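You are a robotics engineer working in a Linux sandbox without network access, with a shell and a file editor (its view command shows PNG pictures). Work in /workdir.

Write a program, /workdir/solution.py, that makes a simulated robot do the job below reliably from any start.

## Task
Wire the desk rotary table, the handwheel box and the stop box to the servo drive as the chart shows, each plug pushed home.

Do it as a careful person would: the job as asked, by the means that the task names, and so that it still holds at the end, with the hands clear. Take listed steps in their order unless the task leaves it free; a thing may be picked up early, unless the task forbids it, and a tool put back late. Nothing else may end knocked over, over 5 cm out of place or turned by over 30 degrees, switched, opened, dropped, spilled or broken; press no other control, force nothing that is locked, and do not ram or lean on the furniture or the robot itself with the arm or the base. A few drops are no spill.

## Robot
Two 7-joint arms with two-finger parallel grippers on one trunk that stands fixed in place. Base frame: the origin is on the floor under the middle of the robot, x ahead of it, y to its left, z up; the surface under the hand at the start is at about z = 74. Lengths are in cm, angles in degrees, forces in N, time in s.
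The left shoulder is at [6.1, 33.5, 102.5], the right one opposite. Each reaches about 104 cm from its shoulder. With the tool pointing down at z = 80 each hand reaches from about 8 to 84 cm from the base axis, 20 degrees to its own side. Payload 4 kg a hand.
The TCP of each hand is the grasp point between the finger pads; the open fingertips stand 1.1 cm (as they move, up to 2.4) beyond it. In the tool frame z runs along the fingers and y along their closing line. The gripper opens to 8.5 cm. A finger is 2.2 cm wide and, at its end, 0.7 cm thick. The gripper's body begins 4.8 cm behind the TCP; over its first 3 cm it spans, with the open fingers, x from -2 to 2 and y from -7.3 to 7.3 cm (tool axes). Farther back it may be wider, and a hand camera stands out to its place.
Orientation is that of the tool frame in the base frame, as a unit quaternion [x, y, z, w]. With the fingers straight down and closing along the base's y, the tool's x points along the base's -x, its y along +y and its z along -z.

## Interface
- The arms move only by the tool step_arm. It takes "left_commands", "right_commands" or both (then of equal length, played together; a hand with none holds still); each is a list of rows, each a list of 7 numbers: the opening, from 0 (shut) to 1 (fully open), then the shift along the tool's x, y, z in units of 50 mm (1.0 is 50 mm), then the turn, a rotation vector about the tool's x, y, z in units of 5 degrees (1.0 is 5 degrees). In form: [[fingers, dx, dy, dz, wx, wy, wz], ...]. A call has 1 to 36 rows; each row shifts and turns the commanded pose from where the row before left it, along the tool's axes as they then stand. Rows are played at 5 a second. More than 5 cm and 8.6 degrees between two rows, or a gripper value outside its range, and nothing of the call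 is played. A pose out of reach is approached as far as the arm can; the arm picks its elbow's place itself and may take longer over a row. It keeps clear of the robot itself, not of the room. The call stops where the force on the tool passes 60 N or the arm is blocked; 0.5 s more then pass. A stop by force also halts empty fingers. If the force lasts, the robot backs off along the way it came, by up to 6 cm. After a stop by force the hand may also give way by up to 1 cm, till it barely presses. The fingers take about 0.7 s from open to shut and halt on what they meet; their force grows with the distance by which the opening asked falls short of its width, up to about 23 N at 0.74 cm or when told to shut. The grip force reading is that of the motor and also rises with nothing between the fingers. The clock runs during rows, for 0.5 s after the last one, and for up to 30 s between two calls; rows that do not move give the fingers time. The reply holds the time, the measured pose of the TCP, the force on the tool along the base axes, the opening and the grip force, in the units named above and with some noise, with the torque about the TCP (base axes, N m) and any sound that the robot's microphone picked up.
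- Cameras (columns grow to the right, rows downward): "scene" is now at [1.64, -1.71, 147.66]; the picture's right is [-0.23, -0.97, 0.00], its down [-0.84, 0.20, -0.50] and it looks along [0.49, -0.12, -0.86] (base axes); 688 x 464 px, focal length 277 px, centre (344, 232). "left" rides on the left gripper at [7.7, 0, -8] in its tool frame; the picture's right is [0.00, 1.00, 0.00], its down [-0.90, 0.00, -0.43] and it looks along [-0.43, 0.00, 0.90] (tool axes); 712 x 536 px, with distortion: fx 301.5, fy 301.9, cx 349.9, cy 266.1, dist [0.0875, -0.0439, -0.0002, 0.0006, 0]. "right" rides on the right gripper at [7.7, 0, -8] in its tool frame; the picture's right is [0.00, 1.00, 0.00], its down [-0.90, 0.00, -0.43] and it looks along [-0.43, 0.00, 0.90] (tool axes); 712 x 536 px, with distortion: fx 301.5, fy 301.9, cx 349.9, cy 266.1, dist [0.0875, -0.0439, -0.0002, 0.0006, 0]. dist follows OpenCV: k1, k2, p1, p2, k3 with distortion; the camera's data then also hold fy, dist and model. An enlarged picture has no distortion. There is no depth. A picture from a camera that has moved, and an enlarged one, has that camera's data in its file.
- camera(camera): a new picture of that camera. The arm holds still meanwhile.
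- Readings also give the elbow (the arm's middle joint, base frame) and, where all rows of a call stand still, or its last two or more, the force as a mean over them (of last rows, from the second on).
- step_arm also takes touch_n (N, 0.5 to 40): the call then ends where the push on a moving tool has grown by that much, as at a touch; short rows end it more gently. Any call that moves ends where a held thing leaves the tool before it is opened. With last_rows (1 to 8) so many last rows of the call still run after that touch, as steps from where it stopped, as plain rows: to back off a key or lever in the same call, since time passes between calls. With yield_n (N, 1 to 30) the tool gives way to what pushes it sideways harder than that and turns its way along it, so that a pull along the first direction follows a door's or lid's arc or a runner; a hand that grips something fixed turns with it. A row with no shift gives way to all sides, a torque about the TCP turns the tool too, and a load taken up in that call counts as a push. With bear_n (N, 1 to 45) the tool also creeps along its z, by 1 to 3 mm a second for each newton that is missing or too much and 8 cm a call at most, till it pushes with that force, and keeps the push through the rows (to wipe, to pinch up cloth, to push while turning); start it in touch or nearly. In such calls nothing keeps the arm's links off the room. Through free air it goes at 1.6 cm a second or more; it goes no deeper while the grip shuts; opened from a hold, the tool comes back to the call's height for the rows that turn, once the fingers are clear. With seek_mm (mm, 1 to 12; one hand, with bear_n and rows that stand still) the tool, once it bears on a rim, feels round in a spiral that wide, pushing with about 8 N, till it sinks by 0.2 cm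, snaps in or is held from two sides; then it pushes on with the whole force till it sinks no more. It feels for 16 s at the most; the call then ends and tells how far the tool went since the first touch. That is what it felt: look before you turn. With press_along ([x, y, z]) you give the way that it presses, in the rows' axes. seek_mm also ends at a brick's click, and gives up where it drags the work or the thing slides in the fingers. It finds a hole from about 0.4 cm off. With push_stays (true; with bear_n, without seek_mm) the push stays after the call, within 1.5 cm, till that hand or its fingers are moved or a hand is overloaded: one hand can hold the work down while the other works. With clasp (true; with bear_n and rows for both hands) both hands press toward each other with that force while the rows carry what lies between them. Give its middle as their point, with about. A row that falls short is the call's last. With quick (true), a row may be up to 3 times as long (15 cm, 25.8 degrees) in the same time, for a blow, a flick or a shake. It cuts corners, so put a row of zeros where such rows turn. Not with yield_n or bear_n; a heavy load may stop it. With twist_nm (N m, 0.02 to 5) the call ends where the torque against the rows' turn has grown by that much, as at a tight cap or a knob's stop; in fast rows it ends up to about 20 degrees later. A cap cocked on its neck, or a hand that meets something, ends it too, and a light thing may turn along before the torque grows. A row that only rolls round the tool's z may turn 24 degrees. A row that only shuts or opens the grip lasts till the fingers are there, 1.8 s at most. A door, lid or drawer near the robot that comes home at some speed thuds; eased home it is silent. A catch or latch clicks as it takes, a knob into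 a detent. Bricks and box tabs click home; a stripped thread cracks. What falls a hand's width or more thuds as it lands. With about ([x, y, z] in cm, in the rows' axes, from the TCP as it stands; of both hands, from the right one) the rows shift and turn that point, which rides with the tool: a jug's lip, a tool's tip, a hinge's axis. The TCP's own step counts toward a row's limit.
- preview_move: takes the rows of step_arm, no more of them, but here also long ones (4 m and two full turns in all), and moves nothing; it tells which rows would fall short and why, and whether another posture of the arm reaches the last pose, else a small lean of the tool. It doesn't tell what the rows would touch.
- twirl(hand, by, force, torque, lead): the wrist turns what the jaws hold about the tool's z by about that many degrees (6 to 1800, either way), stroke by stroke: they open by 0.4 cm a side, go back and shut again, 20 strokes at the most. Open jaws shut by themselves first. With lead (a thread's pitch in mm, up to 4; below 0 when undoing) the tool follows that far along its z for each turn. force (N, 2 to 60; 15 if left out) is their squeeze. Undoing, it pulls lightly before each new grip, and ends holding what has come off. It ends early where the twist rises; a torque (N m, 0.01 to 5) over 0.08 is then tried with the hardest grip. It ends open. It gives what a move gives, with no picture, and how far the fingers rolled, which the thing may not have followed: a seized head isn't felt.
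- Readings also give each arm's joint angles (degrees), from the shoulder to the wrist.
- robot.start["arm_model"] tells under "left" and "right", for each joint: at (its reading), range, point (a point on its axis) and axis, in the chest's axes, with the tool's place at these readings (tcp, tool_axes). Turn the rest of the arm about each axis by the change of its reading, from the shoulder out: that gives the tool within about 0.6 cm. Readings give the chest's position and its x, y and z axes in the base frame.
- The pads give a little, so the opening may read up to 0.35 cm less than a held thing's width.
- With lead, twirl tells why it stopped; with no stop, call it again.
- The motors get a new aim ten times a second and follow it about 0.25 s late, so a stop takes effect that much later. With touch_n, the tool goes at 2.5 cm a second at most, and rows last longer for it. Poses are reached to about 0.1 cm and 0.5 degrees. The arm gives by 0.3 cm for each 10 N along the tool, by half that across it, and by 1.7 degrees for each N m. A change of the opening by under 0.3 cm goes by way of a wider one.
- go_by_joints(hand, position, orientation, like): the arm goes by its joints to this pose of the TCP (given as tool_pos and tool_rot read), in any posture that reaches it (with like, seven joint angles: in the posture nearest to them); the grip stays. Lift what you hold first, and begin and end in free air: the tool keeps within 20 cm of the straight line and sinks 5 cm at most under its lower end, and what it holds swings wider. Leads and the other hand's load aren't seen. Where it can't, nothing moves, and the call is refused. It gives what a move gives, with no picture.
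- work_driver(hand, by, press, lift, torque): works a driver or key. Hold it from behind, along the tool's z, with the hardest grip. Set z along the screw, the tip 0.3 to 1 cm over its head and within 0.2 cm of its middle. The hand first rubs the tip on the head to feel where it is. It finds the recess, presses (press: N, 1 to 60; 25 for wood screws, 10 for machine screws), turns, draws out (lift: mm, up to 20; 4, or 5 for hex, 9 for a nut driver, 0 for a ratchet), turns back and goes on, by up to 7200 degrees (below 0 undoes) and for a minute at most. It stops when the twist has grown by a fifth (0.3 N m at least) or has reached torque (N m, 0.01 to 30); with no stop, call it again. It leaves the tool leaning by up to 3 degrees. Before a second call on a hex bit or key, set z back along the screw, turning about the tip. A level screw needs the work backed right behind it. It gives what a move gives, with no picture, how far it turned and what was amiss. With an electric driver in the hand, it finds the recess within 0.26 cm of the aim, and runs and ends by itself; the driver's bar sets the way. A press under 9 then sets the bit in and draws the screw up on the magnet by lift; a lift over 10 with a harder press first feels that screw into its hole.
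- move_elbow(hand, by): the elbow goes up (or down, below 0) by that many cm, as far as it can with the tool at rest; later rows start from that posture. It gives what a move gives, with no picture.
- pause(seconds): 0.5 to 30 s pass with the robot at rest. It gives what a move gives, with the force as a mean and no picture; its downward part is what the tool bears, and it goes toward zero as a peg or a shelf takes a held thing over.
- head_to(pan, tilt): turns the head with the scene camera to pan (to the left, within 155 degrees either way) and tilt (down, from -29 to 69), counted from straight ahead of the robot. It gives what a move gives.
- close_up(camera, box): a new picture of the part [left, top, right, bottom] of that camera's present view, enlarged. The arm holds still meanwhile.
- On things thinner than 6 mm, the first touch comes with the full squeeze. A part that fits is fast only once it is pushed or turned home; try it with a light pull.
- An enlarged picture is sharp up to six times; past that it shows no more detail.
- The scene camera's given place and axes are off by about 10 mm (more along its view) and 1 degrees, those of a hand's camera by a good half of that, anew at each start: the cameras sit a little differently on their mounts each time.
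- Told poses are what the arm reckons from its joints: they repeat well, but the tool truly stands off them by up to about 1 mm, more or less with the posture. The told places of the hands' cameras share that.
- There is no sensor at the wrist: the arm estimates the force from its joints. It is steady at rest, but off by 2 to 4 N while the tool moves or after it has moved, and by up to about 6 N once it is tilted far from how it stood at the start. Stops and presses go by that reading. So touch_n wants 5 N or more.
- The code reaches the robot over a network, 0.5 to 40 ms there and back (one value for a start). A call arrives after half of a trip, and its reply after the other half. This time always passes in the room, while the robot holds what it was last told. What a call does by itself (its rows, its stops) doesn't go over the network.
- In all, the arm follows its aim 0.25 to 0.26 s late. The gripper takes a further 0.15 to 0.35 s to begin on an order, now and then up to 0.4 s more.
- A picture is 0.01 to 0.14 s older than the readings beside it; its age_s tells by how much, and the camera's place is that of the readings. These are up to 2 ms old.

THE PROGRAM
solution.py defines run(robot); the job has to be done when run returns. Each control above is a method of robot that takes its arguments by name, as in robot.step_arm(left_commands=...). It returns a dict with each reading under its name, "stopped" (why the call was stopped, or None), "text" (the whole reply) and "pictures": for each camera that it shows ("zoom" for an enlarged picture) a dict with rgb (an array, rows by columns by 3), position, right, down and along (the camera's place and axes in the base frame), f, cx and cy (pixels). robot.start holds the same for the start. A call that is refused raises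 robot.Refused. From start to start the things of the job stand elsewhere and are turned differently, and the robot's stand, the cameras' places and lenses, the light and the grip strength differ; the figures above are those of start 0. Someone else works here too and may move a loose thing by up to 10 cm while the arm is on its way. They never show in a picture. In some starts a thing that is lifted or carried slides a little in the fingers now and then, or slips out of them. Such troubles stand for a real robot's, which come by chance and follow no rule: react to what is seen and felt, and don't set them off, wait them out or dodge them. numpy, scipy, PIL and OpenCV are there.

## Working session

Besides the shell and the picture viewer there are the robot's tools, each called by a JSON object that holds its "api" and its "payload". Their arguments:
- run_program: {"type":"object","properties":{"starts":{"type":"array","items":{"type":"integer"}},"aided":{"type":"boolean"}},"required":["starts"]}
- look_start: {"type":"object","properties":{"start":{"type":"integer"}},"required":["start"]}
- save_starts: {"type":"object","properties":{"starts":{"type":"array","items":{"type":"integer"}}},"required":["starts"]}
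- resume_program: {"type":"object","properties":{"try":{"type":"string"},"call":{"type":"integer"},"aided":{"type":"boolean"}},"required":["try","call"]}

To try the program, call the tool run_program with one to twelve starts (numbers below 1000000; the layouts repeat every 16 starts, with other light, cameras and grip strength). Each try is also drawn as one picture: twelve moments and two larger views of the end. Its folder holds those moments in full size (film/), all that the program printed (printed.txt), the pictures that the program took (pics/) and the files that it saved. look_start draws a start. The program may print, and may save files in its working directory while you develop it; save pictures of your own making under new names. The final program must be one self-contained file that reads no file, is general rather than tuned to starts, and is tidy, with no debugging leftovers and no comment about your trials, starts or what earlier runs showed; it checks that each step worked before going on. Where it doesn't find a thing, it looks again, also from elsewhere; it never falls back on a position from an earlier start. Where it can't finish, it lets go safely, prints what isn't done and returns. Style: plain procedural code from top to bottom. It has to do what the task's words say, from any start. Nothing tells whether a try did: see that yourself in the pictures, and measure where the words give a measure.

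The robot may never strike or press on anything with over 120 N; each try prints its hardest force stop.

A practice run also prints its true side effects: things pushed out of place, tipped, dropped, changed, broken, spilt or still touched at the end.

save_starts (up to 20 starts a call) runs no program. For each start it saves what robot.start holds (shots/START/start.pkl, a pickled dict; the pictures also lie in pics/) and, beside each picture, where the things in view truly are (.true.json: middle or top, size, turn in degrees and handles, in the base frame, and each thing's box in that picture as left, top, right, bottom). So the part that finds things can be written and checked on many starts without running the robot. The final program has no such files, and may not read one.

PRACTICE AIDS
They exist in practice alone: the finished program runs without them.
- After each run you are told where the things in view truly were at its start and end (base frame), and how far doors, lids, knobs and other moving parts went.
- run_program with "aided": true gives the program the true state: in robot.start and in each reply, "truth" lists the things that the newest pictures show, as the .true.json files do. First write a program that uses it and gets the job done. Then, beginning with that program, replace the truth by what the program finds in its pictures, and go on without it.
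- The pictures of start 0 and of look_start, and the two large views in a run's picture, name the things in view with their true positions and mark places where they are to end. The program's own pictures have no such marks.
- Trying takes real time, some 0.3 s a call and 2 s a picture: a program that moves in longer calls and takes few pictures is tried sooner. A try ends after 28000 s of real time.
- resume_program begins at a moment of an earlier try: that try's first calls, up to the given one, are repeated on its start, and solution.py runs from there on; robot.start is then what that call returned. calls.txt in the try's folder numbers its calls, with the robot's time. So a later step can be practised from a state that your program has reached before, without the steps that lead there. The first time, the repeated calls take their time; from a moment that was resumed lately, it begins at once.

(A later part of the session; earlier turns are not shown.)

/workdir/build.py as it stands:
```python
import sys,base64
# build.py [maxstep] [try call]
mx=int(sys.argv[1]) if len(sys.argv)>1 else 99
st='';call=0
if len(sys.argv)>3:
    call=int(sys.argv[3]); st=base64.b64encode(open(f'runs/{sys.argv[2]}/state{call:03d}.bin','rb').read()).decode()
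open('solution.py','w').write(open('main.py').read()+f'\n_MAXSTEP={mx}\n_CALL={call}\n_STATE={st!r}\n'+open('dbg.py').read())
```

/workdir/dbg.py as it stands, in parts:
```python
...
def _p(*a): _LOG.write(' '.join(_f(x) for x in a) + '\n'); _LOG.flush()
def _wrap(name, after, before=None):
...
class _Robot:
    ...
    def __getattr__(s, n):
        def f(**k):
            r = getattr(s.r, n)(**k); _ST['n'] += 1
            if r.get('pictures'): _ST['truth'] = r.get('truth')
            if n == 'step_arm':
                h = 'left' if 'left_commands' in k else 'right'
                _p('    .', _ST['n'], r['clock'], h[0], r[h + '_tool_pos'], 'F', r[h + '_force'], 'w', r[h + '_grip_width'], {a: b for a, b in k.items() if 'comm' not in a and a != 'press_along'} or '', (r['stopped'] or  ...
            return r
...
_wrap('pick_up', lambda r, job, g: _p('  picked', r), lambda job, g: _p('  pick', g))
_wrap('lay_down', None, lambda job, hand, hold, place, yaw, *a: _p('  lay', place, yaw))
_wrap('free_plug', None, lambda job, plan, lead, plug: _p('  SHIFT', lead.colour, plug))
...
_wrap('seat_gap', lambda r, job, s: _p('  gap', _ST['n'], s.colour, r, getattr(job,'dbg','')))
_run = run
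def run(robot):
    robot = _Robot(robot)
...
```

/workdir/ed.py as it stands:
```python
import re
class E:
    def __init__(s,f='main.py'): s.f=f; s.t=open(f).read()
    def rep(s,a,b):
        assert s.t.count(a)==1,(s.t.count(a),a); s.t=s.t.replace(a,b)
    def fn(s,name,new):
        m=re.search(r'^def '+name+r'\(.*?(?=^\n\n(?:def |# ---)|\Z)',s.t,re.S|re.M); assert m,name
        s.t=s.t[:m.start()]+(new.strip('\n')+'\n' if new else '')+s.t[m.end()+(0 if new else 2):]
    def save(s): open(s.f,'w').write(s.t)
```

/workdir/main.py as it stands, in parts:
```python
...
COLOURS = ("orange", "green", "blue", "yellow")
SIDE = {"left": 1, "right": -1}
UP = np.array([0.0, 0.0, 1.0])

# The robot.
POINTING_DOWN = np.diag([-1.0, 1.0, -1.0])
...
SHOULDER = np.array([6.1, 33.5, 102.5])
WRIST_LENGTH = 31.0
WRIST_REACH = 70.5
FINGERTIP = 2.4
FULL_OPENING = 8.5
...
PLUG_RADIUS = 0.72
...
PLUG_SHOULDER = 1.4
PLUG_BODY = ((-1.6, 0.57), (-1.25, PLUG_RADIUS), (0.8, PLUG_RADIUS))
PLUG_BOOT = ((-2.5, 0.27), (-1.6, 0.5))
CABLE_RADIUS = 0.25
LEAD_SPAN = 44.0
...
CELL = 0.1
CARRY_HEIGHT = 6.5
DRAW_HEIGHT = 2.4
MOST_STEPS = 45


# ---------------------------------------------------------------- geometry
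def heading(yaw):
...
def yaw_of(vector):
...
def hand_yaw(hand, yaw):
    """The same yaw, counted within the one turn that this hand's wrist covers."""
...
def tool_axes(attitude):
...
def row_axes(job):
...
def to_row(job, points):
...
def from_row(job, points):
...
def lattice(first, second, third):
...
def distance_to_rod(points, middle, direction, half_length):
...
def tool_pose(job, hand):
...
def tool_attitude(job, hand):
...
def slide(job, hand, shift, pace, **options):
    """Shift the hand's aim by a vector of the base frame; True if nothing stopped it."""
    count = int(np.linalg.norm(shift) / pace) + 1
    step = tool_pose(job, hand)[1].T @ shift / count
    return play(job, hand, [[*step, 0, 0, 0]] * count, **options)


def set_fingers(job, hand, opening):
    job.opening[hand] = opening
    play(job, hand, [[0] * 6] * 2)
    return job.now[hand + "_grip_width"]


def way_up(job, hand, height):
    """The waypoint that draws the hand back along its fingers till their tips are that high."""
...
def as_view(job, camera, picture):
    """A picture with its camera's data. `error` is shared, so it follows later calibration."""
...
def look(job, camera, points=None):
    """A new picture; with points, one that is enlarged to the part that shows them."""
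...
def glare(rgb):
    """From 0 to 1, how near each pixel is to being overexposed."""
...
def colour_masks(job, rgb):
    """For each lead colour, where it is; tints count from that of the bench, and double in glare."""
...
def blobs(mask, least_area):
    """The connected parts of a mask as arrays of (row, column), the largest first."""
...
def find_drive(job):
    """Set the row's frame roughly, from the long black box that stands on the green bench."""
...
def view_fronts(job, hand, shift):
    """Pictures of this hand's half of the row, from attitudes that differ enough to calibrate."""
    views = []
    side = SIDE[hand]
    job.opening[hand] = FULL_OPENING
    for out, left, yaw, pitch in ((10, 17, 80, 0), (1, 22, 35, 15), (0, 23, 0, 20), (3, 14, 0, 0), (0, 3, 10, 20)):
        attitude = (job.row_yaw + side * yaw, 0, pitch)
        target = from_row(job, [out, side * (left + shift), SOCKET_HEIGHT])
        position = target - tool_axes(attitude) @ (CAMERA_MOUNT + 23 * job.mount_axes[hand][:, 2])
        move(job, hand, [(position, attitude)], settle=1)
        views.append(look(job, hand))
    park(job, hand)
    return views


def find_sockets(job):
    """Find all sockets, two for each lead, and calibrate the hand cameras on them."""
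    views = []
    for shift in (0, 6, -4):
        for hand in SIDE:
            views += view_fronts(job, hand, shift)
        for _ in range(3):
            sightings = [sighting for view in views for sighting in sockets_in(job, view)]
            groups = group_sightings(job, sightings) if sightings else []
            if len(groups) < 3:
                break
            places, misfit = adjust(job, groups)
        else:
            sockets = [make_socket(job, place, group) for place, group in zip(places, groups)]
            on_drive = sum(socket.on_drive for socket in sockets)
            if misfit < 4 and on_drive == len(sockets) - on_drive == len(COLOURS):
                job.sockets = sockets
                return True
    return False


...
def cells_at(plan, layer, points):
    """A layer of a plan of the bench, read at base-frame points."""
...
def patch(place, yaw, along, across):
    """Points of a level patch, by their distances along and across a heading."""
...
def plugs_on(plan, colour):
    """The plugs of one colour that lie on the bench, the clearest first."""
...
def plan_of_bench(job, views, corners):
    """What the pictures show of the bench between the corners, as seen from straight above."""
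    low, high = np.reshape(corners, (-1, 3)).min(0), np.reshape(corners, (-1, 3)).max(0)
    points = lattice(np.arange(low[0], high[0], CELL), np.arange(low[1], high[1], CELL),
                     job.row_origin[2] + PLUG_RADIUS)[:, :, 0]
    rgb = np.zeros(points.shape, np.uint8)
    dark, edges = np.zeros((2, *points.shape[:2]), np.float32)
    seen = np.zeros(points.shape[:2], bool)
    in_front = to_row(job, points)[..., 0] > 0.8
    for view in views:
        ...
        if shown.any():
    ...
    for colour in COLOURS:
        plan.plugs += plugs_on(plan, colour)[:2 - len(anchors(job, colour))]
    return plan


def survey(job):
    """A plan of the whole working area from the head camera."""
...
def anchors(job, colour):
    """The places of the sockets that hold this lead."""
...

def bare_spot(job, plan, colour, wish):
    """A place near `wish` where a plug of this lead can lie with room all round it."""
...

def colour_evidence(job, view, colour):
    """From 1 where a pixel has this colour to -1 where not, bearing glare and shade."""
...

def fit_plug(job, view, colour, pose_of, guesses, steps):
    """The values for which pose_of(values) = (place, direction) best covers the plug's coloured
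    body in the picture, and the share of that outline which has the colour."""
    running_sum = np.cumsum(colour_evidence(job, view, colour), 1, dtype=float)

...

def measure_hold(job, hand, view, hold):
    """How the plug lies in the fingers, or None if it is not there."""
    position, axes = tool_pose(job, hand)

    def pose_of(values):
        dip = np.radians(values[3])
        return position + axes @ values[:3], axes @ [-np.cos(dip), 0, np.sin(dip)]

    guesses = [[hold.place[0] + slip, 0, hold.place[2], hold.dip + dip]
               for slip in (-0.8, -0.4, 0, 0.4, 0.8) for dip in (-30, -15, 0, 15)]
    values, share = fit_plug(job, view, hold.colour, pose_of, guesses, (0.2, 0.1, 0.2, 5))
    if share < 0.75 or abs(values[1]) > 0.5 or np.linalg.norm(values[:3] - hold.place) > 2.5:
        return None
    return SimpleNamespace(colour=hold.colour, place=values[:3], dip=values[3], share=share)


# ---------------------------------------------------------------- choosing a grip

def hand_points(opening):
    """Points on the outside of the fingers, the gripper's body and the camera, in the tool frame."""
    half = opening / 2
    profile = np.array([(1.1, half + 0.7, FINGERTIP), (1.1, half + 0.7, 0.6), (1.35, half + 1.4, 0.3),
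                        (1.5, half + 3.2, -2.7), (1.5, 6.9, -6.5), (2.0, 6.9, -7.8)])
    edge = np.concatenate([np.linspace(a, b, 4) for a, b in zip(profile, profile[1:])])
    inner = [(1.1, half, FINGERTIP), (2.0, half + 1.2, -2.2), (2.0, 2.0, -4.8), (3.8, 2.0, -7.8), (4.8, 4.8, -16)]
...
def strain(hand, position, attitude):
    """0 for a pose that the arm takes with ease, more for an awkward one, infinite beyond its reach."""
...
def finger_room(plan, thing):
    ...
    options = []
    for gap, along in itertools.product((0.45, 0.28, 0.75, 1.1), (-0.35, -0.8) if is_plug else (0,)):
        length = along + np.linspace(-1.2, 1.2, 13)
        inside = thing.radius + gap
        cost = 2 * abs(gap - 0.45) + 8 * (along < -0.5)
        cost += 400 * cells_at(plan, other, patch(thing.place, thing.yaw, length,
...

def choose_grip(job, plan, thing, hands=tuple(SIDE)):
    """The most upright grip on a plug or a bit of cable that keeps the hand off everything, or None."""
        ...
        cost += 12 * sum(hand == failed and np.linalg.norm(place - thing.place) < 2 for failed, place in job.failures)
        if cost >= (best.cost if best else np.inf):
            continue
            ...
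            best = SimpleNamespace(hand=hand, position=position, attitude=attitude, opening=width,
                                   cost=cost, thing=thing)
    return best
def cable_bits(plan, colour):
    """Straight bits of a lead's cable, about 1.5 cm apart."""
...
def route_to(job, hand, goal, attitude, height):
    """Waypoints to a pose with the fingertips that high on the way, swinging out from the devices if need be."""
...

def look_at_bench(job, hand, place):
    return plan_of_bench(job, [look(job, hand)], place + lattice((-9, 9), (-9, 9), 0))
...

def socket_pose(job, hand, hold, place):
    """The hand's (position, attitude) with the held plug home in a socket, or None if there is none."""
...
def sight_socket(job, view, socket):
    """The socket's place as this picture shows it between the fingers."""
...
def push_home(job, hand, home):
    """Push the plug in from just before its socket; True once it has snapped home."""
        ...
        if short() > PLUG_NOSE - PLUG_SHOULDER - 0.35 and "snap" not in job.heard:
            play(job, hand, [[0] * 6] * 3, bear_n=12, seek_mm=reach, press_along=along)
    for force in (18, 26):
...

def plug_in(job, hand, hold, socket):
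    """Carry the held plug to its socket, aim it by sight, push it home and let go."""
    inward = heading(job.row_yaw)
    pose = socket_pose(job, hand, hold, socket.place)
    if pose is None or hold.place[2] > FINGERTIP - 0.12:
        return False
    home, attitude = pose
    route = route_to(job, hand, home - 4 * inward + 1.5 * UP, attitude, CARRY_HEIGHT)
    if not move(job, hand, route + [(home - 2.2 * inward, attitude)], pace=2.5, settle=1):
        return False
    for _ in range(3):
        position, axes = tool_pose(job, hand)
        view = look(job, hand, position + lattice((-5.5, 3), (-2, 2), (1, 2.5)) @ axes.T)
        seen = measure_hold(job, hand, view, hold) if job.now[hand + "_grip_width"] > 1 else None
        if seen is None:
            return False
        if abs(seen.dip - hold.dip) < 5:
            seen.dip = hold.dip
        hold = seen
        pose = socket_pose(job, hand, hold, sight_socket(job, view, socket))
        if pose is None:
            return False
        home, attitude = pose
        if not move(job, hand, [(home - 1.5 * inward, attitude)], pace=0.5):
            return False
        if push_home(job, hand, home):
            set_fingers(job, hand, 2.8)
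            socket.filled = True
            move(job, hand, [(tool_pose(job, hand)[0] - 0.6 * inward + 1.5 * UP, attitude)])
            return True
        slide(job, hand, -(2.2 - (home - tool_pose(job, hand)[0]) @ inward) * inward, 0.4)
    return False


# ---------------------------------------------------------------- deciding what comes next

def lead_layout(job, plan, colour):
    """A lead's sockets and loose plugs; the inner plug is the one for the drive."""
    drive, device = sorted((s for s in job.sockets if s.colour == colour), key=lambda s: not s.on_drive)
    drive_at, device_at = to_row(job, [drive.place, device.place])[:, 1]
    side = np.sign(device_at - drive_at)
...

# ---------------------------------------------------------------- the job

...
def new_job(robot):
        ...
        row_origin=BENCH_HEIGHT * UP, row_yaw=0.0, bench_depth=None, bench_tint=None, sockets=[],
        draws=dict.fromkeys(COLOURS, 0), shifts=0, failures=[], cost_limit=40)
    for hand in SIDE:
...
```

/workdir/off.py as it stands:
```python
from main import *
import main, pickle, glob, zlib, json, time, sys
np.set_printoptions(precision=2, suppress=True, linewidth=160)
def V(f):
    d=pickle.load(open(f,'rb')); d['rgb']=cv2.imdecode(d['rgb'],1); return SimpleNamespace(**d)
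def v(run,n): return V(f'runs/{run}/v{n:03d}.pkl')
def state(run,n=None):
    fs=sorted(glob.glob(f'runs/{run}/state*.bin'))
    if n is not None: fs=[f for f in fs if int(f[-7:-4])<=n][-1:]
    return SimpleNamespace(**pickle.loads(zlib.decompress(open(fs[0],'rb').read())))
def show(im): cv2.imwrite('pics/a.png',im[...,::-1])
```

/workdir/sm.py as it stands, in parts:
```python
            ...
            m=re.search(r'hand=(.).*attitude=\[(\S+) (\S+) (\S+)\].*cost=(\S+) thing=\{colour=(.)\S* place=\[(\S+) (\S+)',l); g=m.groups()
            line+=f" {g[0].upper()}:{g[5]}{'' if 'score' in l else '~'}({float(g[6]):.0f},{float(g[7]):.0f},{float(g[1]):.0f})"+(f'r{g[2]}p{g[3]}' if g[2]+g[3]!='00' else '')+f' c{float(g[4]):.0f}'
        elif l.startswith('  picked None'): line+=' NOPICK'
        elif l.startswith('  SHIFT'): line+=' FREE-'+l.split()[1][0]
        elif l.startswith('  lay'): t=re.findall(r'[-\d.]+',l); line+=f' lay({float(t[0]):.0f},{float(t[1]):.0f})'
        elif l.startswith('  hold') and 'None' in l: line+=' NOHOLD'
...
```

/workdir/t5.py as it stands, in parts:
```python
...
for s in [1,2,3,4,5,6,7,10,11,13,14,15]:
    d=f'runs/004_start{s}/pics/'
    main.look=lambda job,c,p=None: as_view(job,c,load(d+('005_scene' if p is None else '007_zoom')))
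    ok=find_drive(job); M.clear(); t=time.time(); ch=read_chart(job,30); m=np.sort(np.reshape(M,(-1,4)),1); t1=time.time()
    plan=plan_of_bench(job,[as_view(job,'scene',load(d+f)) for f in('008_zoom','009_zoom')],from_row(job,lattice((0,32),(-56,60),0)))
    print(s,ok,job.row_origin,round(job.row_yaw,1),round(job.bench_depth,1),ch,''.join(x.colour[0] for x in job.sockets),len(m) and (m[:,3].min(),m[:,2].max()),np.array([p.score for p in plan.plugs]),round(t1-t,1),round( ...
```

```bash
cd /workdir && cp main.py main_v2.py && python3 - <<'EOF'
from ed import E
e=E()
e.rep("PLUG_BODY = ((-1.6, 0.57), (-1.25, PLUG_RADIUS), (0.8, PLUG_RADIUS))","PLUG_BODY = ((-1.6, 0.57), (-1.26, 0.745), (0.8, 0.735))")
e.fn('colour_evidence','''
def colour_evidence(view, colour):
    """From 1 where a pixel has this colour to -1 where not, bearing glare and shade."""
    rgb = cv2.GaussianBlur(view.rgb.astype(np.float32), (0, 0), 1)
    red, green, blue = np.moveaxis(rgb, -1, 0)
    excess, limit = {"orange": (red - blue, 0.38), "yellow": (red - blue, 0.33),
                     "green": (green - red, 0.17), "blue": (blue - red, 0.16)}[colour]
    return np.clip(((1 + glare(rgb)) * excess / (rgb.max(2) + 60) - limit) / 0.1, -1, 1)
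''')
e.rep("def fit_plug(job, view,","def fit_plug(view,")
e.rep("colour_evidence(job, view, colour), 1","colour_evidence(view, colour), 1")
e.fn('measure_hold','''
def measure_hold(job, hand, view, hold):
    """How the plug lies in the fingers, or None if it is not there.

    Its depth and dip in the fingers are better known from picking it off the bench than from a
    picture, so they are kept unless the picture shows that the plug has slid.
    """
    position, axes = tool_pose(job, hand)

    def pose_of(values):
        dip = np.radians(values[3])
        return position + axes @ values[:3], axes @ [-np.cos(dip), 0, np.sin(dip)]

    guesses = [[hold.place[0] + slip, 0, hold.place[2], hold.dip + dip]
               for slip in (-0.8, -0.4, 0, 0.4, 0.8) for dip in (-30, -15, 0, 15)]
    values, share = fit_plug(view, hold.colour, pose_of, guesses, (0.2, 0.1, 0.2, 5))
    if share < 0.75 or abs(values[1]) > 0.5 or np.linalg.norm(values[:3] - hold.place) > 2.5:
        return None
    if abs(values[2] - hold.place[2]) < 0.35 and abs(values[3] - hold.dip) < 5:
        known = [hold.place[2], hold.dip]
        values = np.append(fit_plug(view, hold.colour, lambda free: pose_of(np.append(free, known)),
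                                    [values[:2]], (0.2, 0.1))[0], known)
    return SimpleNamespace(colour=hold.colour, place=values[:3], dip=values[3])
''')
e.fn('play','''
def play(job, rows, **options):
    """Play each hand's rows of (shift, turn) at its set opening; True if nothing stopped them."""
    commands = {hand + "_commands": [[job.opening[hand] / FULL_OPENING] + [float(value) / 5 for value in row]
                                     for row in rows[hand]] for hand in rows}
    for first in range(0, max(map(len, rows.values())), 36):
        job.now = job.robot.step_arm(**{name: part[first:first + 36] for name, part in commands.items()}, **options)
        job.heard += str(job.now.get("heard", ""))
        if job.now["stopped"]:
            return False
    return True
''')
e.fn('move','''
def move(job, routes, pace=4.5, settle=0):
    """Take each hand through its (position, attitude) waypoints, in step; True if they arrived."""
    poses = {hand: (tool_pose(job, hand)[0], tool_attitude(job, hand)) for hand in routes}
    rows = {hand: [] for hand in routes}
    for waypoints in zip(*routes.values()):
        legs = {hand: (goal - poses[hand][0], np.subtract(attitude, poses[hand][1]))
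                for hand, (goal, attitude) in zip(routes, waypoints)}
        count = int(np.ceil(max(max(np.linalg.norm(shift) / pace, np.abs(turn).sum() / 8.4)
                                for shift, turn in legs.values())))
        for hand, (shift, turn) in legs.items():
            axes = [tool_axes(poses[hand][1] + part * turn) for part in np.linspace(0, 1, count + 1)]
            rows[hand] += [[*(before.T @ shift / count), *Rotation.from_matrix(before.T @ after).as_rotvec(True)]
                           for before, after in zip(axes, axes[1:])]
        poses = dict(zip(routes, waypoints))
    if not play(job, {hand: rows[hand] + [STILL] * settle for hand in rows}):
        return False
    return all(np.linalg.norm(tool_pose(job, hand)[0] - goal) < 0.6
               and np.abs(tool_pose(job, hand)[1] - tool_axes(attitude)).max() < 0.06
               for hand, (goal, attitude) in poses.items())
''')
e.rep("return play(job, hand, [[*step, 0, 0, 0]] * count, **options)","return play(job, {hand: [[*step, 0, 0, 0]] * count}, **options)")
e.rep("play(job, hand, [[0] * 6] * 2)","play(job, {hand: [STILL] * 2})")
e.rep("play(job, hand, [[0] * 6] * 3,","play(job, {hand: [STILL] * 3},")
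e.rep("UP = np.array([0.0, 0.0, 1.0])\n","UP = np.array([0.0, 0.0, 1.0])\nSTILL = [0.0] * 6\n")
e.fn('park','''
def park(job, hands):
    """Take the hands out of the head camera's view of the work."""
    move(job, {hand: [way_up(job, hand, 10), (REST * [1, SIDE[hand], 1], (60 * SIDE[hand], 0, 0))] for hand in hands})
''')
e.rep("WRIST_LENGTH = 31.0","REST = np.array([27.0, 56.0, 98.0])\nWRIST_LENGTH = 31.0")
e.rep("move(job, hand, [(position, attitude)], settle=1)\n        views.append(look(job, hand))\n    park(job, hand)","move(job, {hand: [(position, attitude)]}, settle=1)\n        views.append(look(job, hand))\n    park(job, [hand])")
e.rep('''        plan.plugs += plugs_on(plan, colour)[:2 - len(anchors(job, colour))]
''','''        plan.plugs += plugs_on(plan, colour)[:2 - len(anchors(job, colour))]
    for plug in plan.plugs:
        ray, axis = plug.place - views[0].origin, heading(plug.yaw)
        plug.place = plug.place + 0.7 * PLUG_RADIUS * (ray @ axis) / ray[2] * axis  # its top was seen, not its axis
''')
e.rep("(-0.35, -0.8) if is_plug","(PINCH, PINCH - 0.4) if is_plug")
e.rep("8 * (along < -0.5)","8 * (along < PINCH)")
e.rep("CABLE_RADIUS = 0.25","PINCH = -0.5\nCABLE_RADIUS = 0.25")
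e.fn('bare_spot','''
def room_for(plan, colour):
    """For each place on the plan, how far it is to anything but this lead."""
    others = ndimage.maximum_filter(plan.leads & ~plan.masks[colour], 3)
    own = ndimage.maximum_filter(silhouette(plan, colour), 15) & ~others
    return ndimage.distance_transform_edt(np.pad(plan.bare | own, 1))[1:-1, 1:-1] * CELL


def bare_spot(job, plan, colour, wish):
    """A place near `wish` where a plug of this lead can lie with room all round it."""
    out = to_row(job, plan.points)[..., 0]
    cost = np.linalg.norm(plan.points - wish, axis=2) + 5 * np.maximum(0, PLUG_ROOM - room_for(plan, colour))
    cost[(out < 9) | (out > job.bench_depth - EDGE_MARGIN)] = np.inf
    for anchor in anchors(job, colour):
        cost[np.linalg.norm(plan.points - anchor, axis=2) > LEAD_SPAN - 4] = np.inf
    return plan.points[np.unravel_index(cost.argmin(), cost.shape)]


def silhouette(plan, colour):
    """A lead's mask with the black and the metal parts of its plugs filled in."""
    mask = plan.masks[colour].astype(np.uint8)
    for plug in plan.plugs:
        if plug.colour == colour:
            ends = (patch(plug.place, plug.yaw, (-2.6, 2.2), 0) - plan.points[0, 0])[:, 1::-1] / CELL
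            cv2.polylines(mask, [np.rint(ends).astype(np.int32)], False, 1, 9)
    return mask > 0


def lies_on(plan, upper, lower):
    """Whether the lead of one colour cuts the other one's picture in two."""
    mask = silhouette(plan, lower)
    joined, _ = ndimage.label(mask | ndimage.maximum_filter(silhouette(plan, upper), 9), np.ones((3, 3)))
    wholes = [joined[tuple(piece[0])] for piece in blobs(mask, 40)]
    return len(set(wholes)) < len(wholes)
''')
e.rep("DRAW_HEIGHT = 2.4","DRAW_HEIGHT = 2.4\nPLUG_ROOM = 4.2\nEDGE_MARGIN = 6.5\nHANDS_APART = 21.0")
i=e.t.index("def look_at_bench"); j=e.t.index("# ---------------------------------------------------------------- the job")
e.t=e.t[:i]+'''def carry(job, goals, height):
    """Lift what the hands hold, leaving the lead a little slack, and take it to the given poses."""
    routes = {}
    for hand, goal in goals.items():
        route = route_to(job, hand, *goal, height)
        slack = -1.2 * heading(tool_attitude(job, hand)[0]) * (height > DRAW_HEIGHT)
        routes[hand] = [(place + slack, attitude) for place, attitude in route[:2]] + route[2:]
    return move(job, routes, pace=2.5)


def look_at_bench(job, hand, place):
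    return plan_of_bench(job, [look(job, hand)], place + lattice((-9, 9), (-9, 9), 0))


def pick_up(job, grip):
    """Close in on the thing, looking twice on the way, and grip it. Gives the hold, or None."""
    hand, thing = grip.hand, grip.thing
    for height, tolerance in ((11, 6), (4.5, 1.2)):
        job.opening[hand] = grip.opening
        above = grip.position - height * tool_axes(grip.attitude)[:, 2]
        route = route_to(job, hand, above, grip.attitude, 0) if height > CARRY_HEIGHT else [(above, grip.attitude)]
        if not move(job, {hand: route}):
            return None
        plan = look_at_bench(job, hand, thing.place)
        things = plan.plugs if thing.radius == PLUG_RADIUS else cable_bits(plan, thing.colour)
        things = [(np.linalg.norm(seen.place - thing.place), seen) for seen in things if seen.colour == thing.colour]
        moved, thing = min(things, key=lambda entry: entry[0], default=(np.inf, None))
        grip = choose_grip(job, plan, thing, [hand], job.cost_limit + 15) if moved < tolerance else None
        if grip is None:
            return None
    fingers = tool_axes(grip.attitude)[:, 2]
    if abs(grip.opening - job.opening[hand]) > 0.1:
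        set_fingers(job, hand, grip.opening)
    if not move(job, {hand: [(grip.position - 1.5 * fingers, grip.attitude)]}, pace=2):
        return None
    slide(job, hand, 1.55 * fingers, 0.25, touch_n=7)
    if (grip.position - tool_pose(job, hand)[0]) @ fingers > thing.radius:
        return None
    if abs(set_fingers(job, hand, 0) - 2 * thing.radius + 0.05) > 0.33:
        set_fingers(job, hand, grip.opening)
        return None
    position, axes = tool_pose(job, hand)
    place = axes.T @ (thing.place - (PLUG_RADIUS - thing.radius) * UP - position)
    return SimpleNamespace(colour=thing.colour, place=place * [1, 0, 1], dip=grip.attitude[2])


def take(job, grips):
    """Make all the grips and give each hand's hold; if one fails, let go again and give None."""
    holds = {}
    for grip in sorted(grips, key=lambda grip: -grip.cost):
        hold = pick_up(job, grip)
        if hold is None:
            job.failures.append((grip.hand, grip.thing.place))
            let_go(job, holds)
            return None
        holds[grip.hand] = hold
    return holds


def let_go(job, hands):
    if hands:
        job.opening.update({hand: min(job.now[hand + "_grip_width"] + 1, FULL_OPENING) for hand in hands})
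        play(job, dict.fromkeys(hands, [STILL] * 2))


def bench_pose(hand, hold, place, yaw):
    """The hand's (position, attitude) with the held thing lying at a place on the bench."""
    poses = []
    for roll, pitch in itertools.product((0, -10, 10, -20, 20), (0, -10, 10, -20, 20)):
        attitude = (hand_yaw(hand, yaw), roll, np.clip(hold.dip, -20, 20) + pitch)
        position = place - tool_axes(attitude) @ hold.place
        cost = min(strain(hand, position, attitude), 100) + 0.3 * abs(roll) + 0.5 * abs(pitch)
        poses.append((cost, position, attitude))
    return min(poses, key=lambda pose: pose[0])[1:]


def lay_down(job, holds, places, height=CARRY_HEIGHT):
    """Carry what each hand holds to its (place, yaw) on the bench and let go of it there."""
    poses = {hand: bench_pose(hand, hold, *places[hand]) for hand, hold in holds.items()}
    carry(job, {hand: (position + 1.2 * UP, attitude) for hand, (position, attitude) in poses.items()}, height)
    for hand, (position, _) in poses.items():
        slide(job, hand, (position[2] + 0.1 - tool_pose(job, hand)[0][2]) * UP, 0.35, touch_n=7)
    let_go(job, holds)


# ---------------------------------------------------------------- plugging in

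'''+e.t[e.t.index("def socket_pose"):e.t.index("def plug_in")]+'''def plug_in(job, hand, hold, socket):
    """Aim the held plug at its socket by sight, push it home and let go; True if that worked."""
    inward = heading(job.row_yaw)
    for _ in range(3):
        home, attitude = socket_pose(job, hand, hold, socket.place)
        if not move(job, {hand: [(home - 2.2 * inward, attitude)]}, pace=1.5, settle=1):
            return False
        position, axes = tool_pose(job, hand)
        view = look(job, hand, position + lattice((-5.5, 3), (-2, 2), (1, 2.5)) @ axes.T)
        hold = measure_hold(job, hand, view, hold) if job.now[hand + "_grip_width"] > 1 else None
        pose = hold and socket_pose(job, hand, hold, socket.place)
        if pose is None:
            return False
        home, attitude = pose[0] + sight_socket(job, view, socket) - socket.place, pose[1]
        if not move(job, {hand: [(home - 1.5 * inward, attitude)]}, pace=0.5):
            return False
        if push_home(job, hand, home):
            socket.filled = True
            leave_plug(job, hand)
            return True
        slide(job, hand, -(2.2 - (home - tool_pose(job, hand)[0]) @ inward) * inward, 0.4)
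    return False


def leave_plug(job, hand):
    set_fingers(job, hand, 2.8)
    slide(job, hand, 1.5 * UP - 0.6 * heading(job.row_yaw), 2)
    park(job, [hand])


def wire_lead(job, plan, grips, sockets):
    """Take the plugs of one lead to their sockets together, then plug in one after the other."""
    holds = take(job, grips)
    if holds is None:
        return
    inward = heading(job.row_yaw)
    sockets = {grip.hand: socket for grip, socket in zip(grips, sockets)}
    poses = {hand: socket_pose(job, hand, holds[hand], socket.place) for hand, socket in sockets.items()}
    if all(poses.values()):
        goals = {hand: (home - 3.5 * inward + UP, attitude) for hand, (home, attitude) in poses.items()}
        if len(goals) == 2:
            (first, _), (second, _) = goals.values()
            second += (second - first) * max(0, HANDS_APART / np.linalg.norm(second - first) - 1)
        carry(job, goals, CARRY_HEIGHT)
        for hand, socket in sockets.items():
            if job.now[hand + "_grip_width"] > 1 and plug_in(job, hand, holds[hand], socket):
                del holds[hand]
            elif job.now[hand + "_grip_width"] < 0.2:
                del holds[hand]
                park(job, [hand])
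            elif len(holds) == 2:
                aside = SIDE[hand] * 0.5 * HANDS_APART * heading(job.row_yaw + 90)
                move(job, {hand: [(goals[hand][0] + aside - 2 * inward + 2 * UP, goals[hand][1])]}, pace=2)
    places = {grip.hand: (grip.thing.place, grip.thing.yaw) for grip in grips}
    for anchor in anchors(job, grips[0].thing.colour) if holds else ():
        for hand in holds:
            side = np.sign(to_row(job, sockets[hand].place)[1] - to_row(job, anchor)[1])
            wish = anchor + [11, 30 * side, 0] @ row_axes(job)
            places[hand] = bare_spot(job, plan, holds[hand].colour, wish), job.row_yaw + 65 * side
    if holds:
        lay_down(job, holds, places)


def move_lead(job, grips, places, height):
    holds = take(job, grips)
    if holds:
        lay_down(job, holds, {grip.hand: place for grip, place in zip(grips, places)}, height)


# ---------------------------------------------------------------- deciding what comes next

def lead_layout(job, plan, colour):
    """A lead's sockets and loose plugs; the inner plug is the one for the drive."""
    drive, device = sorted((s for s in job.sockets if s.colour == colour), key=lambda s: not s.on_drive)
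    drive_at, device_at = to_row(job, [drive.place, device.place])[:, 1]
    side = np.sign(device_at - drive_at)
    plugs = sorted((plug for plug in plan.plugs if plug.colour == colour),
                   key=lambda plug: side * to_row(job, plug.place)[1])
    bits = [bit for bit in cable_bits(plan, colour) if to_row(job, bit.place)[0] < job.bench_depth - 1]
    course = to_row(job, [thing.place for thing in bits + plugs] or [device.place])
    lead = SimpleNamespace(colour=colour, drive=drive, device=device, drive_at=drive_at, device_at=device_at,
                           side=side, bits=bits, course=course, loose=not anchors(job, colour), inner=None, outer=None)
    if len(plugs) == 2:
        lead.inner, lead.outer = plugs
    elif plugs:
        is_outer = drive.filled or (lead.loose and side * (course[-1, 1] - course[:, 1].mean()) > 0)
        lead.inner, lead.outer = (None, plugs[0]) if is_outer else (plugs[0], None)
    return lead


def overreach(lead, mark):
    """How far a lead reaches past a place along the row, away from its own side."""
    return (lead.side * (mark - lead.course[:, 1])).max()


def hindrance(lead, other):
    """How much another lead speaks against wiring this one now."""
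    if other.side != lead.side:
        if other.loose:
            return 40 * (overreach(other, lead.drive_at) > -3)
        return 150 * (overreach(lead, other.drive_at) > 3)
    if not other.loose:
        return 0
    is_narrower = lead.side * (other.device_at - lead.device_at) < 0
    return 90 if is_narrower else 60 * ((lead.side * (other.course[:, 1] - lead.device_at)).max() < 6)


def free_lane(job, plan, lead):
    """(Place, yaw) for the inner and the outer plug with the lead straight on its own side of the bench."""
    room = room_for(plan, lead.colour)
    others = np.reshape([plug.place for plug in plan.plugs if plug.colour != lead.colour], (-1, 3))
    depths = np.linspace(9, job.bench_depth - EDGE_MARGIN, 11)
    lanes = []
    for inner_out, outer_out, shift in itertools.product(depths, depths, (-1.5, 0, 2, 4)):
        run = np.sqrt((LEAD_SPAN - 0.5) ** 2 - (outer_out - inner_out) ** 2)
        inner, outer = from_row(job, [[inner_out, lead.drive_at + lead.side * shift, PLUG_RADIUS],
                                      [outer_out, lead.drive_at + lead.side * (shift + run), PLUG_RADIUS]])
        yaw = yaw_of(outer - inner)
        gaps = cells_at(plan, room, np.linspace(inner, outer, 45))
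        apart = distance_to_rod(others, (inner + outer) / 2, heading(yaw), LEAD_SPAN / 2)
        cost = (5 * np.maximum(0, PLUG_ROOM - gaps[[0, -1]]).sum() + 2 * np.maximum(0, 2 - gaps).sum()
                + 6 * np.maximum(0, PLUG_ROOM - apart).sum() + abs(shift) - 0.1 * inner_out + 0.05 * outer_out)
        lanes.append((cost, (inner, yaw + 180), (outer, yaw)))
    return min(lanes, key=lambda lane: lane[0])[1:]


def drawn_place(job, plan, lead):
    """(Place, yaw) to which the outer plug has to be drawn for the inner one to end before its socket."""
    out = np.clip(to_row(job, lead.outer.place)[0], 11, job.bench_depth - EDGE_MARGIN)
    wish = from_row(job, [out, lead.drive_at + lead.side * (LEAD_SPAN - 0.5), PLUG_RADIUS])
    return bare_spot(job, plan, lead.colour, wish), job.row_yaw + 90 * lead.side


def free_plug(job, plan, lead, plug):
    """Bring out a plug that cannot be seen or gripped well, by whatever part of its lead is to be had."""
    others = [other for other in (lead.inner, lead.outer) if other is not None and other is not plug]
    fixed = anchors(job, lead.colour)
    job.cost_limit += 4
    if not lead.bits:
        return
    known = (fixed + [thing.place for thing in others + lead.bits])[0]
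    end = plug.place if plug else max(lead.bits, key=lambda bit: np.linalg.norm(bit.place - known)).place
    options = []
    for thing in lead.bits + others + [plug] * (plug is not None):
        apart = np.linalg.norm(thing.place - end)
        if thing is plug or (apart > 4 and all(np.linalg.norm(thing.place - anchor) > 15 for anchor in fixed)):
            grip = choose_grip(job, plan, thing, SIDE, job.cost_limit)
            if grip:
                options.append((grip.cost + 1.5 * apart + 10 * (thing is not plug), apart, grip))
    if options:
        _, apart, grip = min(options, key=lambda option: option[0])
        start = grip.thing.place
        pull = (start - end) / max(apart, 1) * np.clip(apart - 6, 0, 7)
        goal = to_row(job, start + bare_spot(job, plan, lead.colour, end + pull) - end)
        goal = np.clip(goal, [8, -52, 0], [job.bench_depth - EDGE_MARGIN, 52, grip.thing.radius])
        move_lead(job, [grip], [(from_row(job, goal), grip.attitude[0])], 4)


def usual_hold(colour):
    return SimpleNamespace(colour=colour, place=np.array([PINCH, 0, FINGERTIP - PLUG_RADIUS]), dip=0)


def firm_grip(job, plan, plug, socket, hands):
    """A grip that is deep enough to push with, by a hand that reaches the socket; or None."""
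    hands = [hand for hand in hands if socket_pose(job, hand, usual_hold(socket.colour), socket.place)]
    grip = plug and choose_grip(job, plan, plug, hands, job.cost_limit)
    return grip if grip and grip.bite > 0.3 else None


def steps_for(job, plan, leads, lead):
    """What could be done with this lead now, as (cost, kind, function, arguments)."""
    others = [other for other in leads if other is not lead]
    uppers = [other for other in others if lies_on(plan, other.colour, lead.colour)]
    covered = sum(other.loose for other in uppers)
    against = 80 * covered + sum(hindrance(lead, other) for other in others)
    astray = overreach(lead, lead.drive_at) > 3
    steps = []
    for plug, socket in ((lead.inner, lead.drive), (lead.outer, lead.device)):
        if not socket.filled:
            grip = firm_grip(job, plan, plug, socket, SIDE)
            if grip:
                steps.append((against + grip.cost + 130 * lead.loose, "wire", wire_lead, (plan, [grip], [socket])))
            steps.append((150 if grip else 65 + 0.2 * against, "free", free_plug, (plan, lead, plug)))
    if lead.inner and lead.outer and np.linalg.norm(lead.inner.place - lead.outer.place) > HANDS_APART + 4:
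        hands = sorted(SIDE, key=lambda hand: lead.side * SIDE[hand])
        ends = list(zip(hands, (lead.inner, lead.outer), (lead.drive, lead.device)))
        grips = [firm_grip(job, plan, plug, socket, [hand]) for hand, plug, socket in ends]
        if all(grips):
            steps.append((against + sum(grip.cost for grip in grips), "wire", wire_lead,
                          (plan, grips, [lead.drive, lead.device])))
        grips = [choose_grip(job, plan, plug, [hand], job.cost_limit) for hand, plug, _ in ends]
        covers = any(other.loose and lies_on(plan, lead.colour, other.colour) for other in others)
        if all(grips):
            steps.append((20 + 80 * len(uppers) + 70 * (not astray and not covers) + sum(grip.cost for grip in grips) / 2,
                          "move", move_lead, (grips, free_lane(job, plan, lead), CARRY_HEIGHT)))
    if lead.loose and lead.outer and overreach(lead, lead.drive_at) > 6:
        grip = choose_grip(job, plan, lead.outer, SIDE, job.cost_limit)
        if grip:
            steps.append((45 + 10 * covered + grip.cost / 2, "move", move_lead,
                          ([grip], [drawn_place(job, plan, lead)], DRAW_HEIGHT)))
    return steps


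def next_step(job, plan):
    """The best step as (cost, (colour, kind), function, arguments); one that was tried before costs more."""
    leads = [lead_layout(job, plan, colour) for colour in COLOURS]
    steps = [(cost + 25 * job.tried.count((lead.colour, kind)), (lead.colour, kind), function, arguments)
             for lead in leads for cost, kind, function, arguments in steps_for(job, plan, leads, lead)]
    return min(steps, key=lambda step: step[0])


def do_next_step(job):
    _, name, function, arguments = next_step(job, survey(job))
    job.tried.append(name)
    function(job, *arguments)
    park(job, SIDE)


# ---------------------------------------------------------------- checking the plugs

def seat_gap(job, socket):
    """How far the plug in this socket is from home, or None if the socket is empty."""
    def pose_of(shift):
        return socket.place + [shift[0] + PLUG_SHOULDER, shift[1], 0] @ row_axes(job), heading(job.row_yaw)

    view = look(job, "scene", socket.place + lattice((-8, 4), (-6, 6), 0))
    (gap, aside), share = fit_plug(view, socket.colour, pose_of, [(0, 0), (0.4, 0), (0.8, 0)], (0.15, 0.1))
    job.dbg = (gap, aside, share)
    return gap if share > 0.6 and gap < 1.3 and abs(aside) < 0.5 else None


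def check_plugs(job):
    """Look at every plug that was put in."""
    for socket in job.sockets:
        if socket.filled:
            seat_gap(job, socket)


'''+e.t[j:]
e.rep("def choose_grip(job, plan, thing, hands=tuple(SIDE)):","def choose_grip(job, plan, thing, hands, cost_limit):")
e.rep("if cost >= (best.cost if best else np.inf):","if cost >= (best.cost if best else cost_limit):")
e.rep("cost=cost, thing=thing)","cost=cost, bite=bite, thing=thing)")
e.rep('''    for hand in SIDE:
        park(job, hand)
    for pan''','''    park(job, SIDE)
    for pan''')
e.rep("draws=dict.fromkeys(COLOURS, 0), shifts=0, failures=[]","tried=[], failures=[]")
e.rep("MOST_STEPS = 45","MOST_STEPS = 36")
e.save()
d=E('dbg.py')
d.rep("""                h = 'left' if 'left_commands' in k else 'right'
                _p(""","""              for h in [h for h in SIDE if h + '_commands' in k]:
                _p(""")
d.rep("lambda job, hand, hold, place, yaw, *a: _p('  lay', place, yaw))","lambda job, holds, places, *a: [_p('  lay', *places[h]) for h in holds])")
d.rep("_run = run\n","_wrap('next_step', lambda r, job, plan: _p('  next', r[1][1], r[1][0], r[0]))\n_wrap('fit_plug', lambda r, *a: len(r[0]) == 4 and _p('   fit', *r))\n_run = run\n")
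d.save()
s=E('sm.py')
s.rep("cost=(\\S+) thing","cost=(\\S+) .*thing")
s.rep("        elif l.startswith('  SHIFT'): line+=' FREE-'+l.split()[1][0]\n","        elif l.startswith('  next'): t=l.split(); line+=f' {t[1].upper()}-{t[2][0]}{float(t[3]):.0f}'\n")
s.rep("{g[0].upper()}:{g[5]}","{g[0].upper()}")
s.save()
EOF
cat > t7.py <<'EOF'
from off import *
def load(f):
    d=json.load(open(f+'.json')); d['rgb']=cv2.imread(f+'.png')[...,::-1].copy(); return d
job=state('009_start0'); job.tried=[]
base=[s.place-job.row_origin for s in job.sockets]; ims=[]
for s in [1,2,3,4,5,6,7,10,11,13,14,15]:
    d=f'runs/004_start{s}/pics/'; job.camera_error['scene'][:]=0
    main.look=lambda job,c,p=None: as_view(job,c,load(d+'005_scene'))
    find_drive(job); job.row_origin=job.row_origin+[-1,-0.5,0]
    for k,b in zip(job.sockets,base): k.place=from_row(job,b)
    plan=plan_of_bench(job,[as_view(job,'scene',load(d+f)) for f in('008_zoom','009_zoom')],from_row(job,lattice((0,32),(-56,60),0)))
    t=time.time(); r=next_step(job,plan)
    on=' '.join(a[0]+'/'+b[0] for a in COLOURS for b in COLOURS if a!=b and lies_on(plan,a,b))
    print(s,on,round(r[0]),r[1],round(time.time()-t,1))
    im=cv2.resize(plan.rgb[::-1,::-1][:280,150:980],(415,140),interpolation=cv2.INTER_AREA); cv2.putText(im,f'{s} {on}',(2,135),0,0.5,(0,0,0),1); ims.append(im)
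show(np.vstack([np.hstack(ims[i:i+3]) for i in range(0,12,3)]))
EOF
python3 t7.py
```

```text
1  20 ('blue', 'move') 0.7
2 o/g 20 ('blue', 'move') 0.7
3 o/g o/b b/g y/g 23 ('yellow', 'move') 0.7
4  20 ('yellow', 'move') 0.7
5  21 ('yellow', 'move') 0.7
6 b/g 24 ('yellow', 'move') 0.8
7 b/o 20 ('green', 'move') 0.8
10 o/g 20 ('yellow', 'move') 0.6
11 o/b g/o b/o y/o 24 ('yellow', 'move') 0.8
13 o/g y/g 20 ('blue', 'move') 0.8
14  20 ('blue', 'move') 0.7
15  20 ('blue', 'move') 0.7
```

View /workdir/pics/a.png

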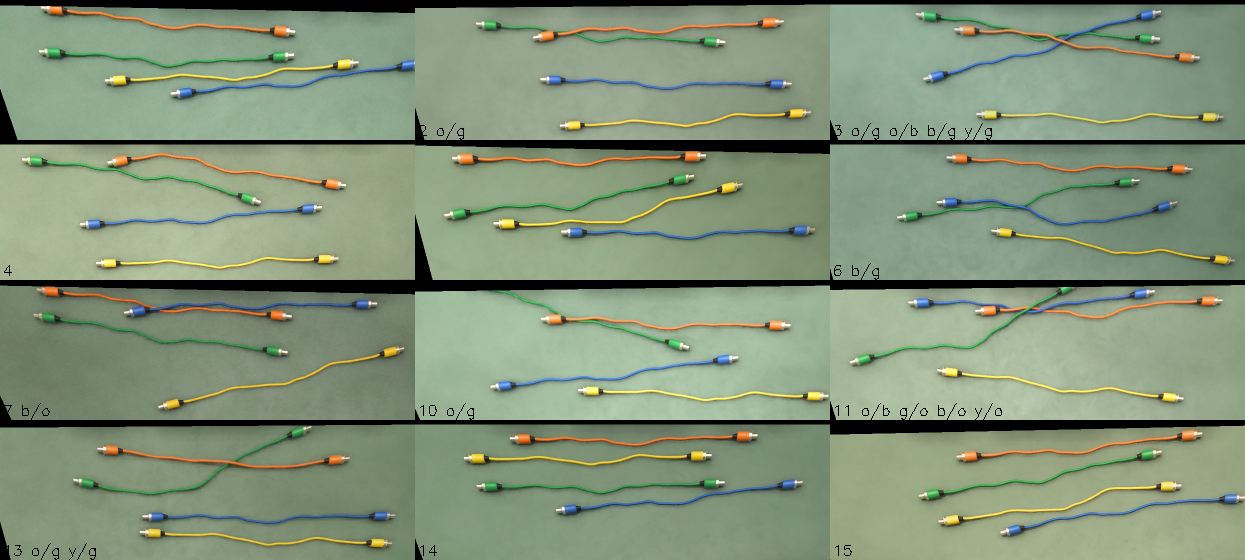

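```bash
cd /workdir && python3 - <<'EOF'
from ed import E
e=E()
e.rep('''    masks = {colour: seen & (mask | (ndimage.binary_closing(mask, np.ones((9, 9))) & (glare(rgb) > 0)))
             for colour, mask in colour_masks(job, rgb).items()}
''','''    masks = {colour: cleaned(mask & seen, rgb) for colour, mask in colour_masks(job, rgb).items()}
''')
e.rep('''def plan_of_bench(''','''def cleaned(mask, rgb):
    """A lead's mask with streaks of glare filled in, and without specks and colour fringes."""
    mask = mask | (ndimage.binary_closing(mask, np.ones((9, 9))) & (glare(rgb) > 0))
    labels, _ = ndimage.label(mask, np.ones((3, 3)))
    return np.isin(labels, labels[ndimage.minimum_filter(mask, 3)])


def plan_of_bench(''')
e.save()
EOF
python3 t7.py; python3 build.py 16
```

```text
1  20 ('blue', 'move') 0.8
2 o/g 20 ('blue', 'move') 0.8
3 o/g o/b b/g 23 ('yellow', 'move') 0.8
4  20 ('yellow', 'move') 0.7
5  21 ('yellow', 'move') 0.7
6 b/g 24 ('yellow', 'move') 0.8
7 b/o 20 ('green', 'move') 0.8
10 o/g 20 ('yellow', 'move') 0.6
11 o/b g/o b/o 24 ('yellow', 'move') 0.8
13 o/g 20 ('blue', 'move') 0.7
14  20 ('blue', 'move') 0.7
15  20 ('blue', 'move') 0.8
```

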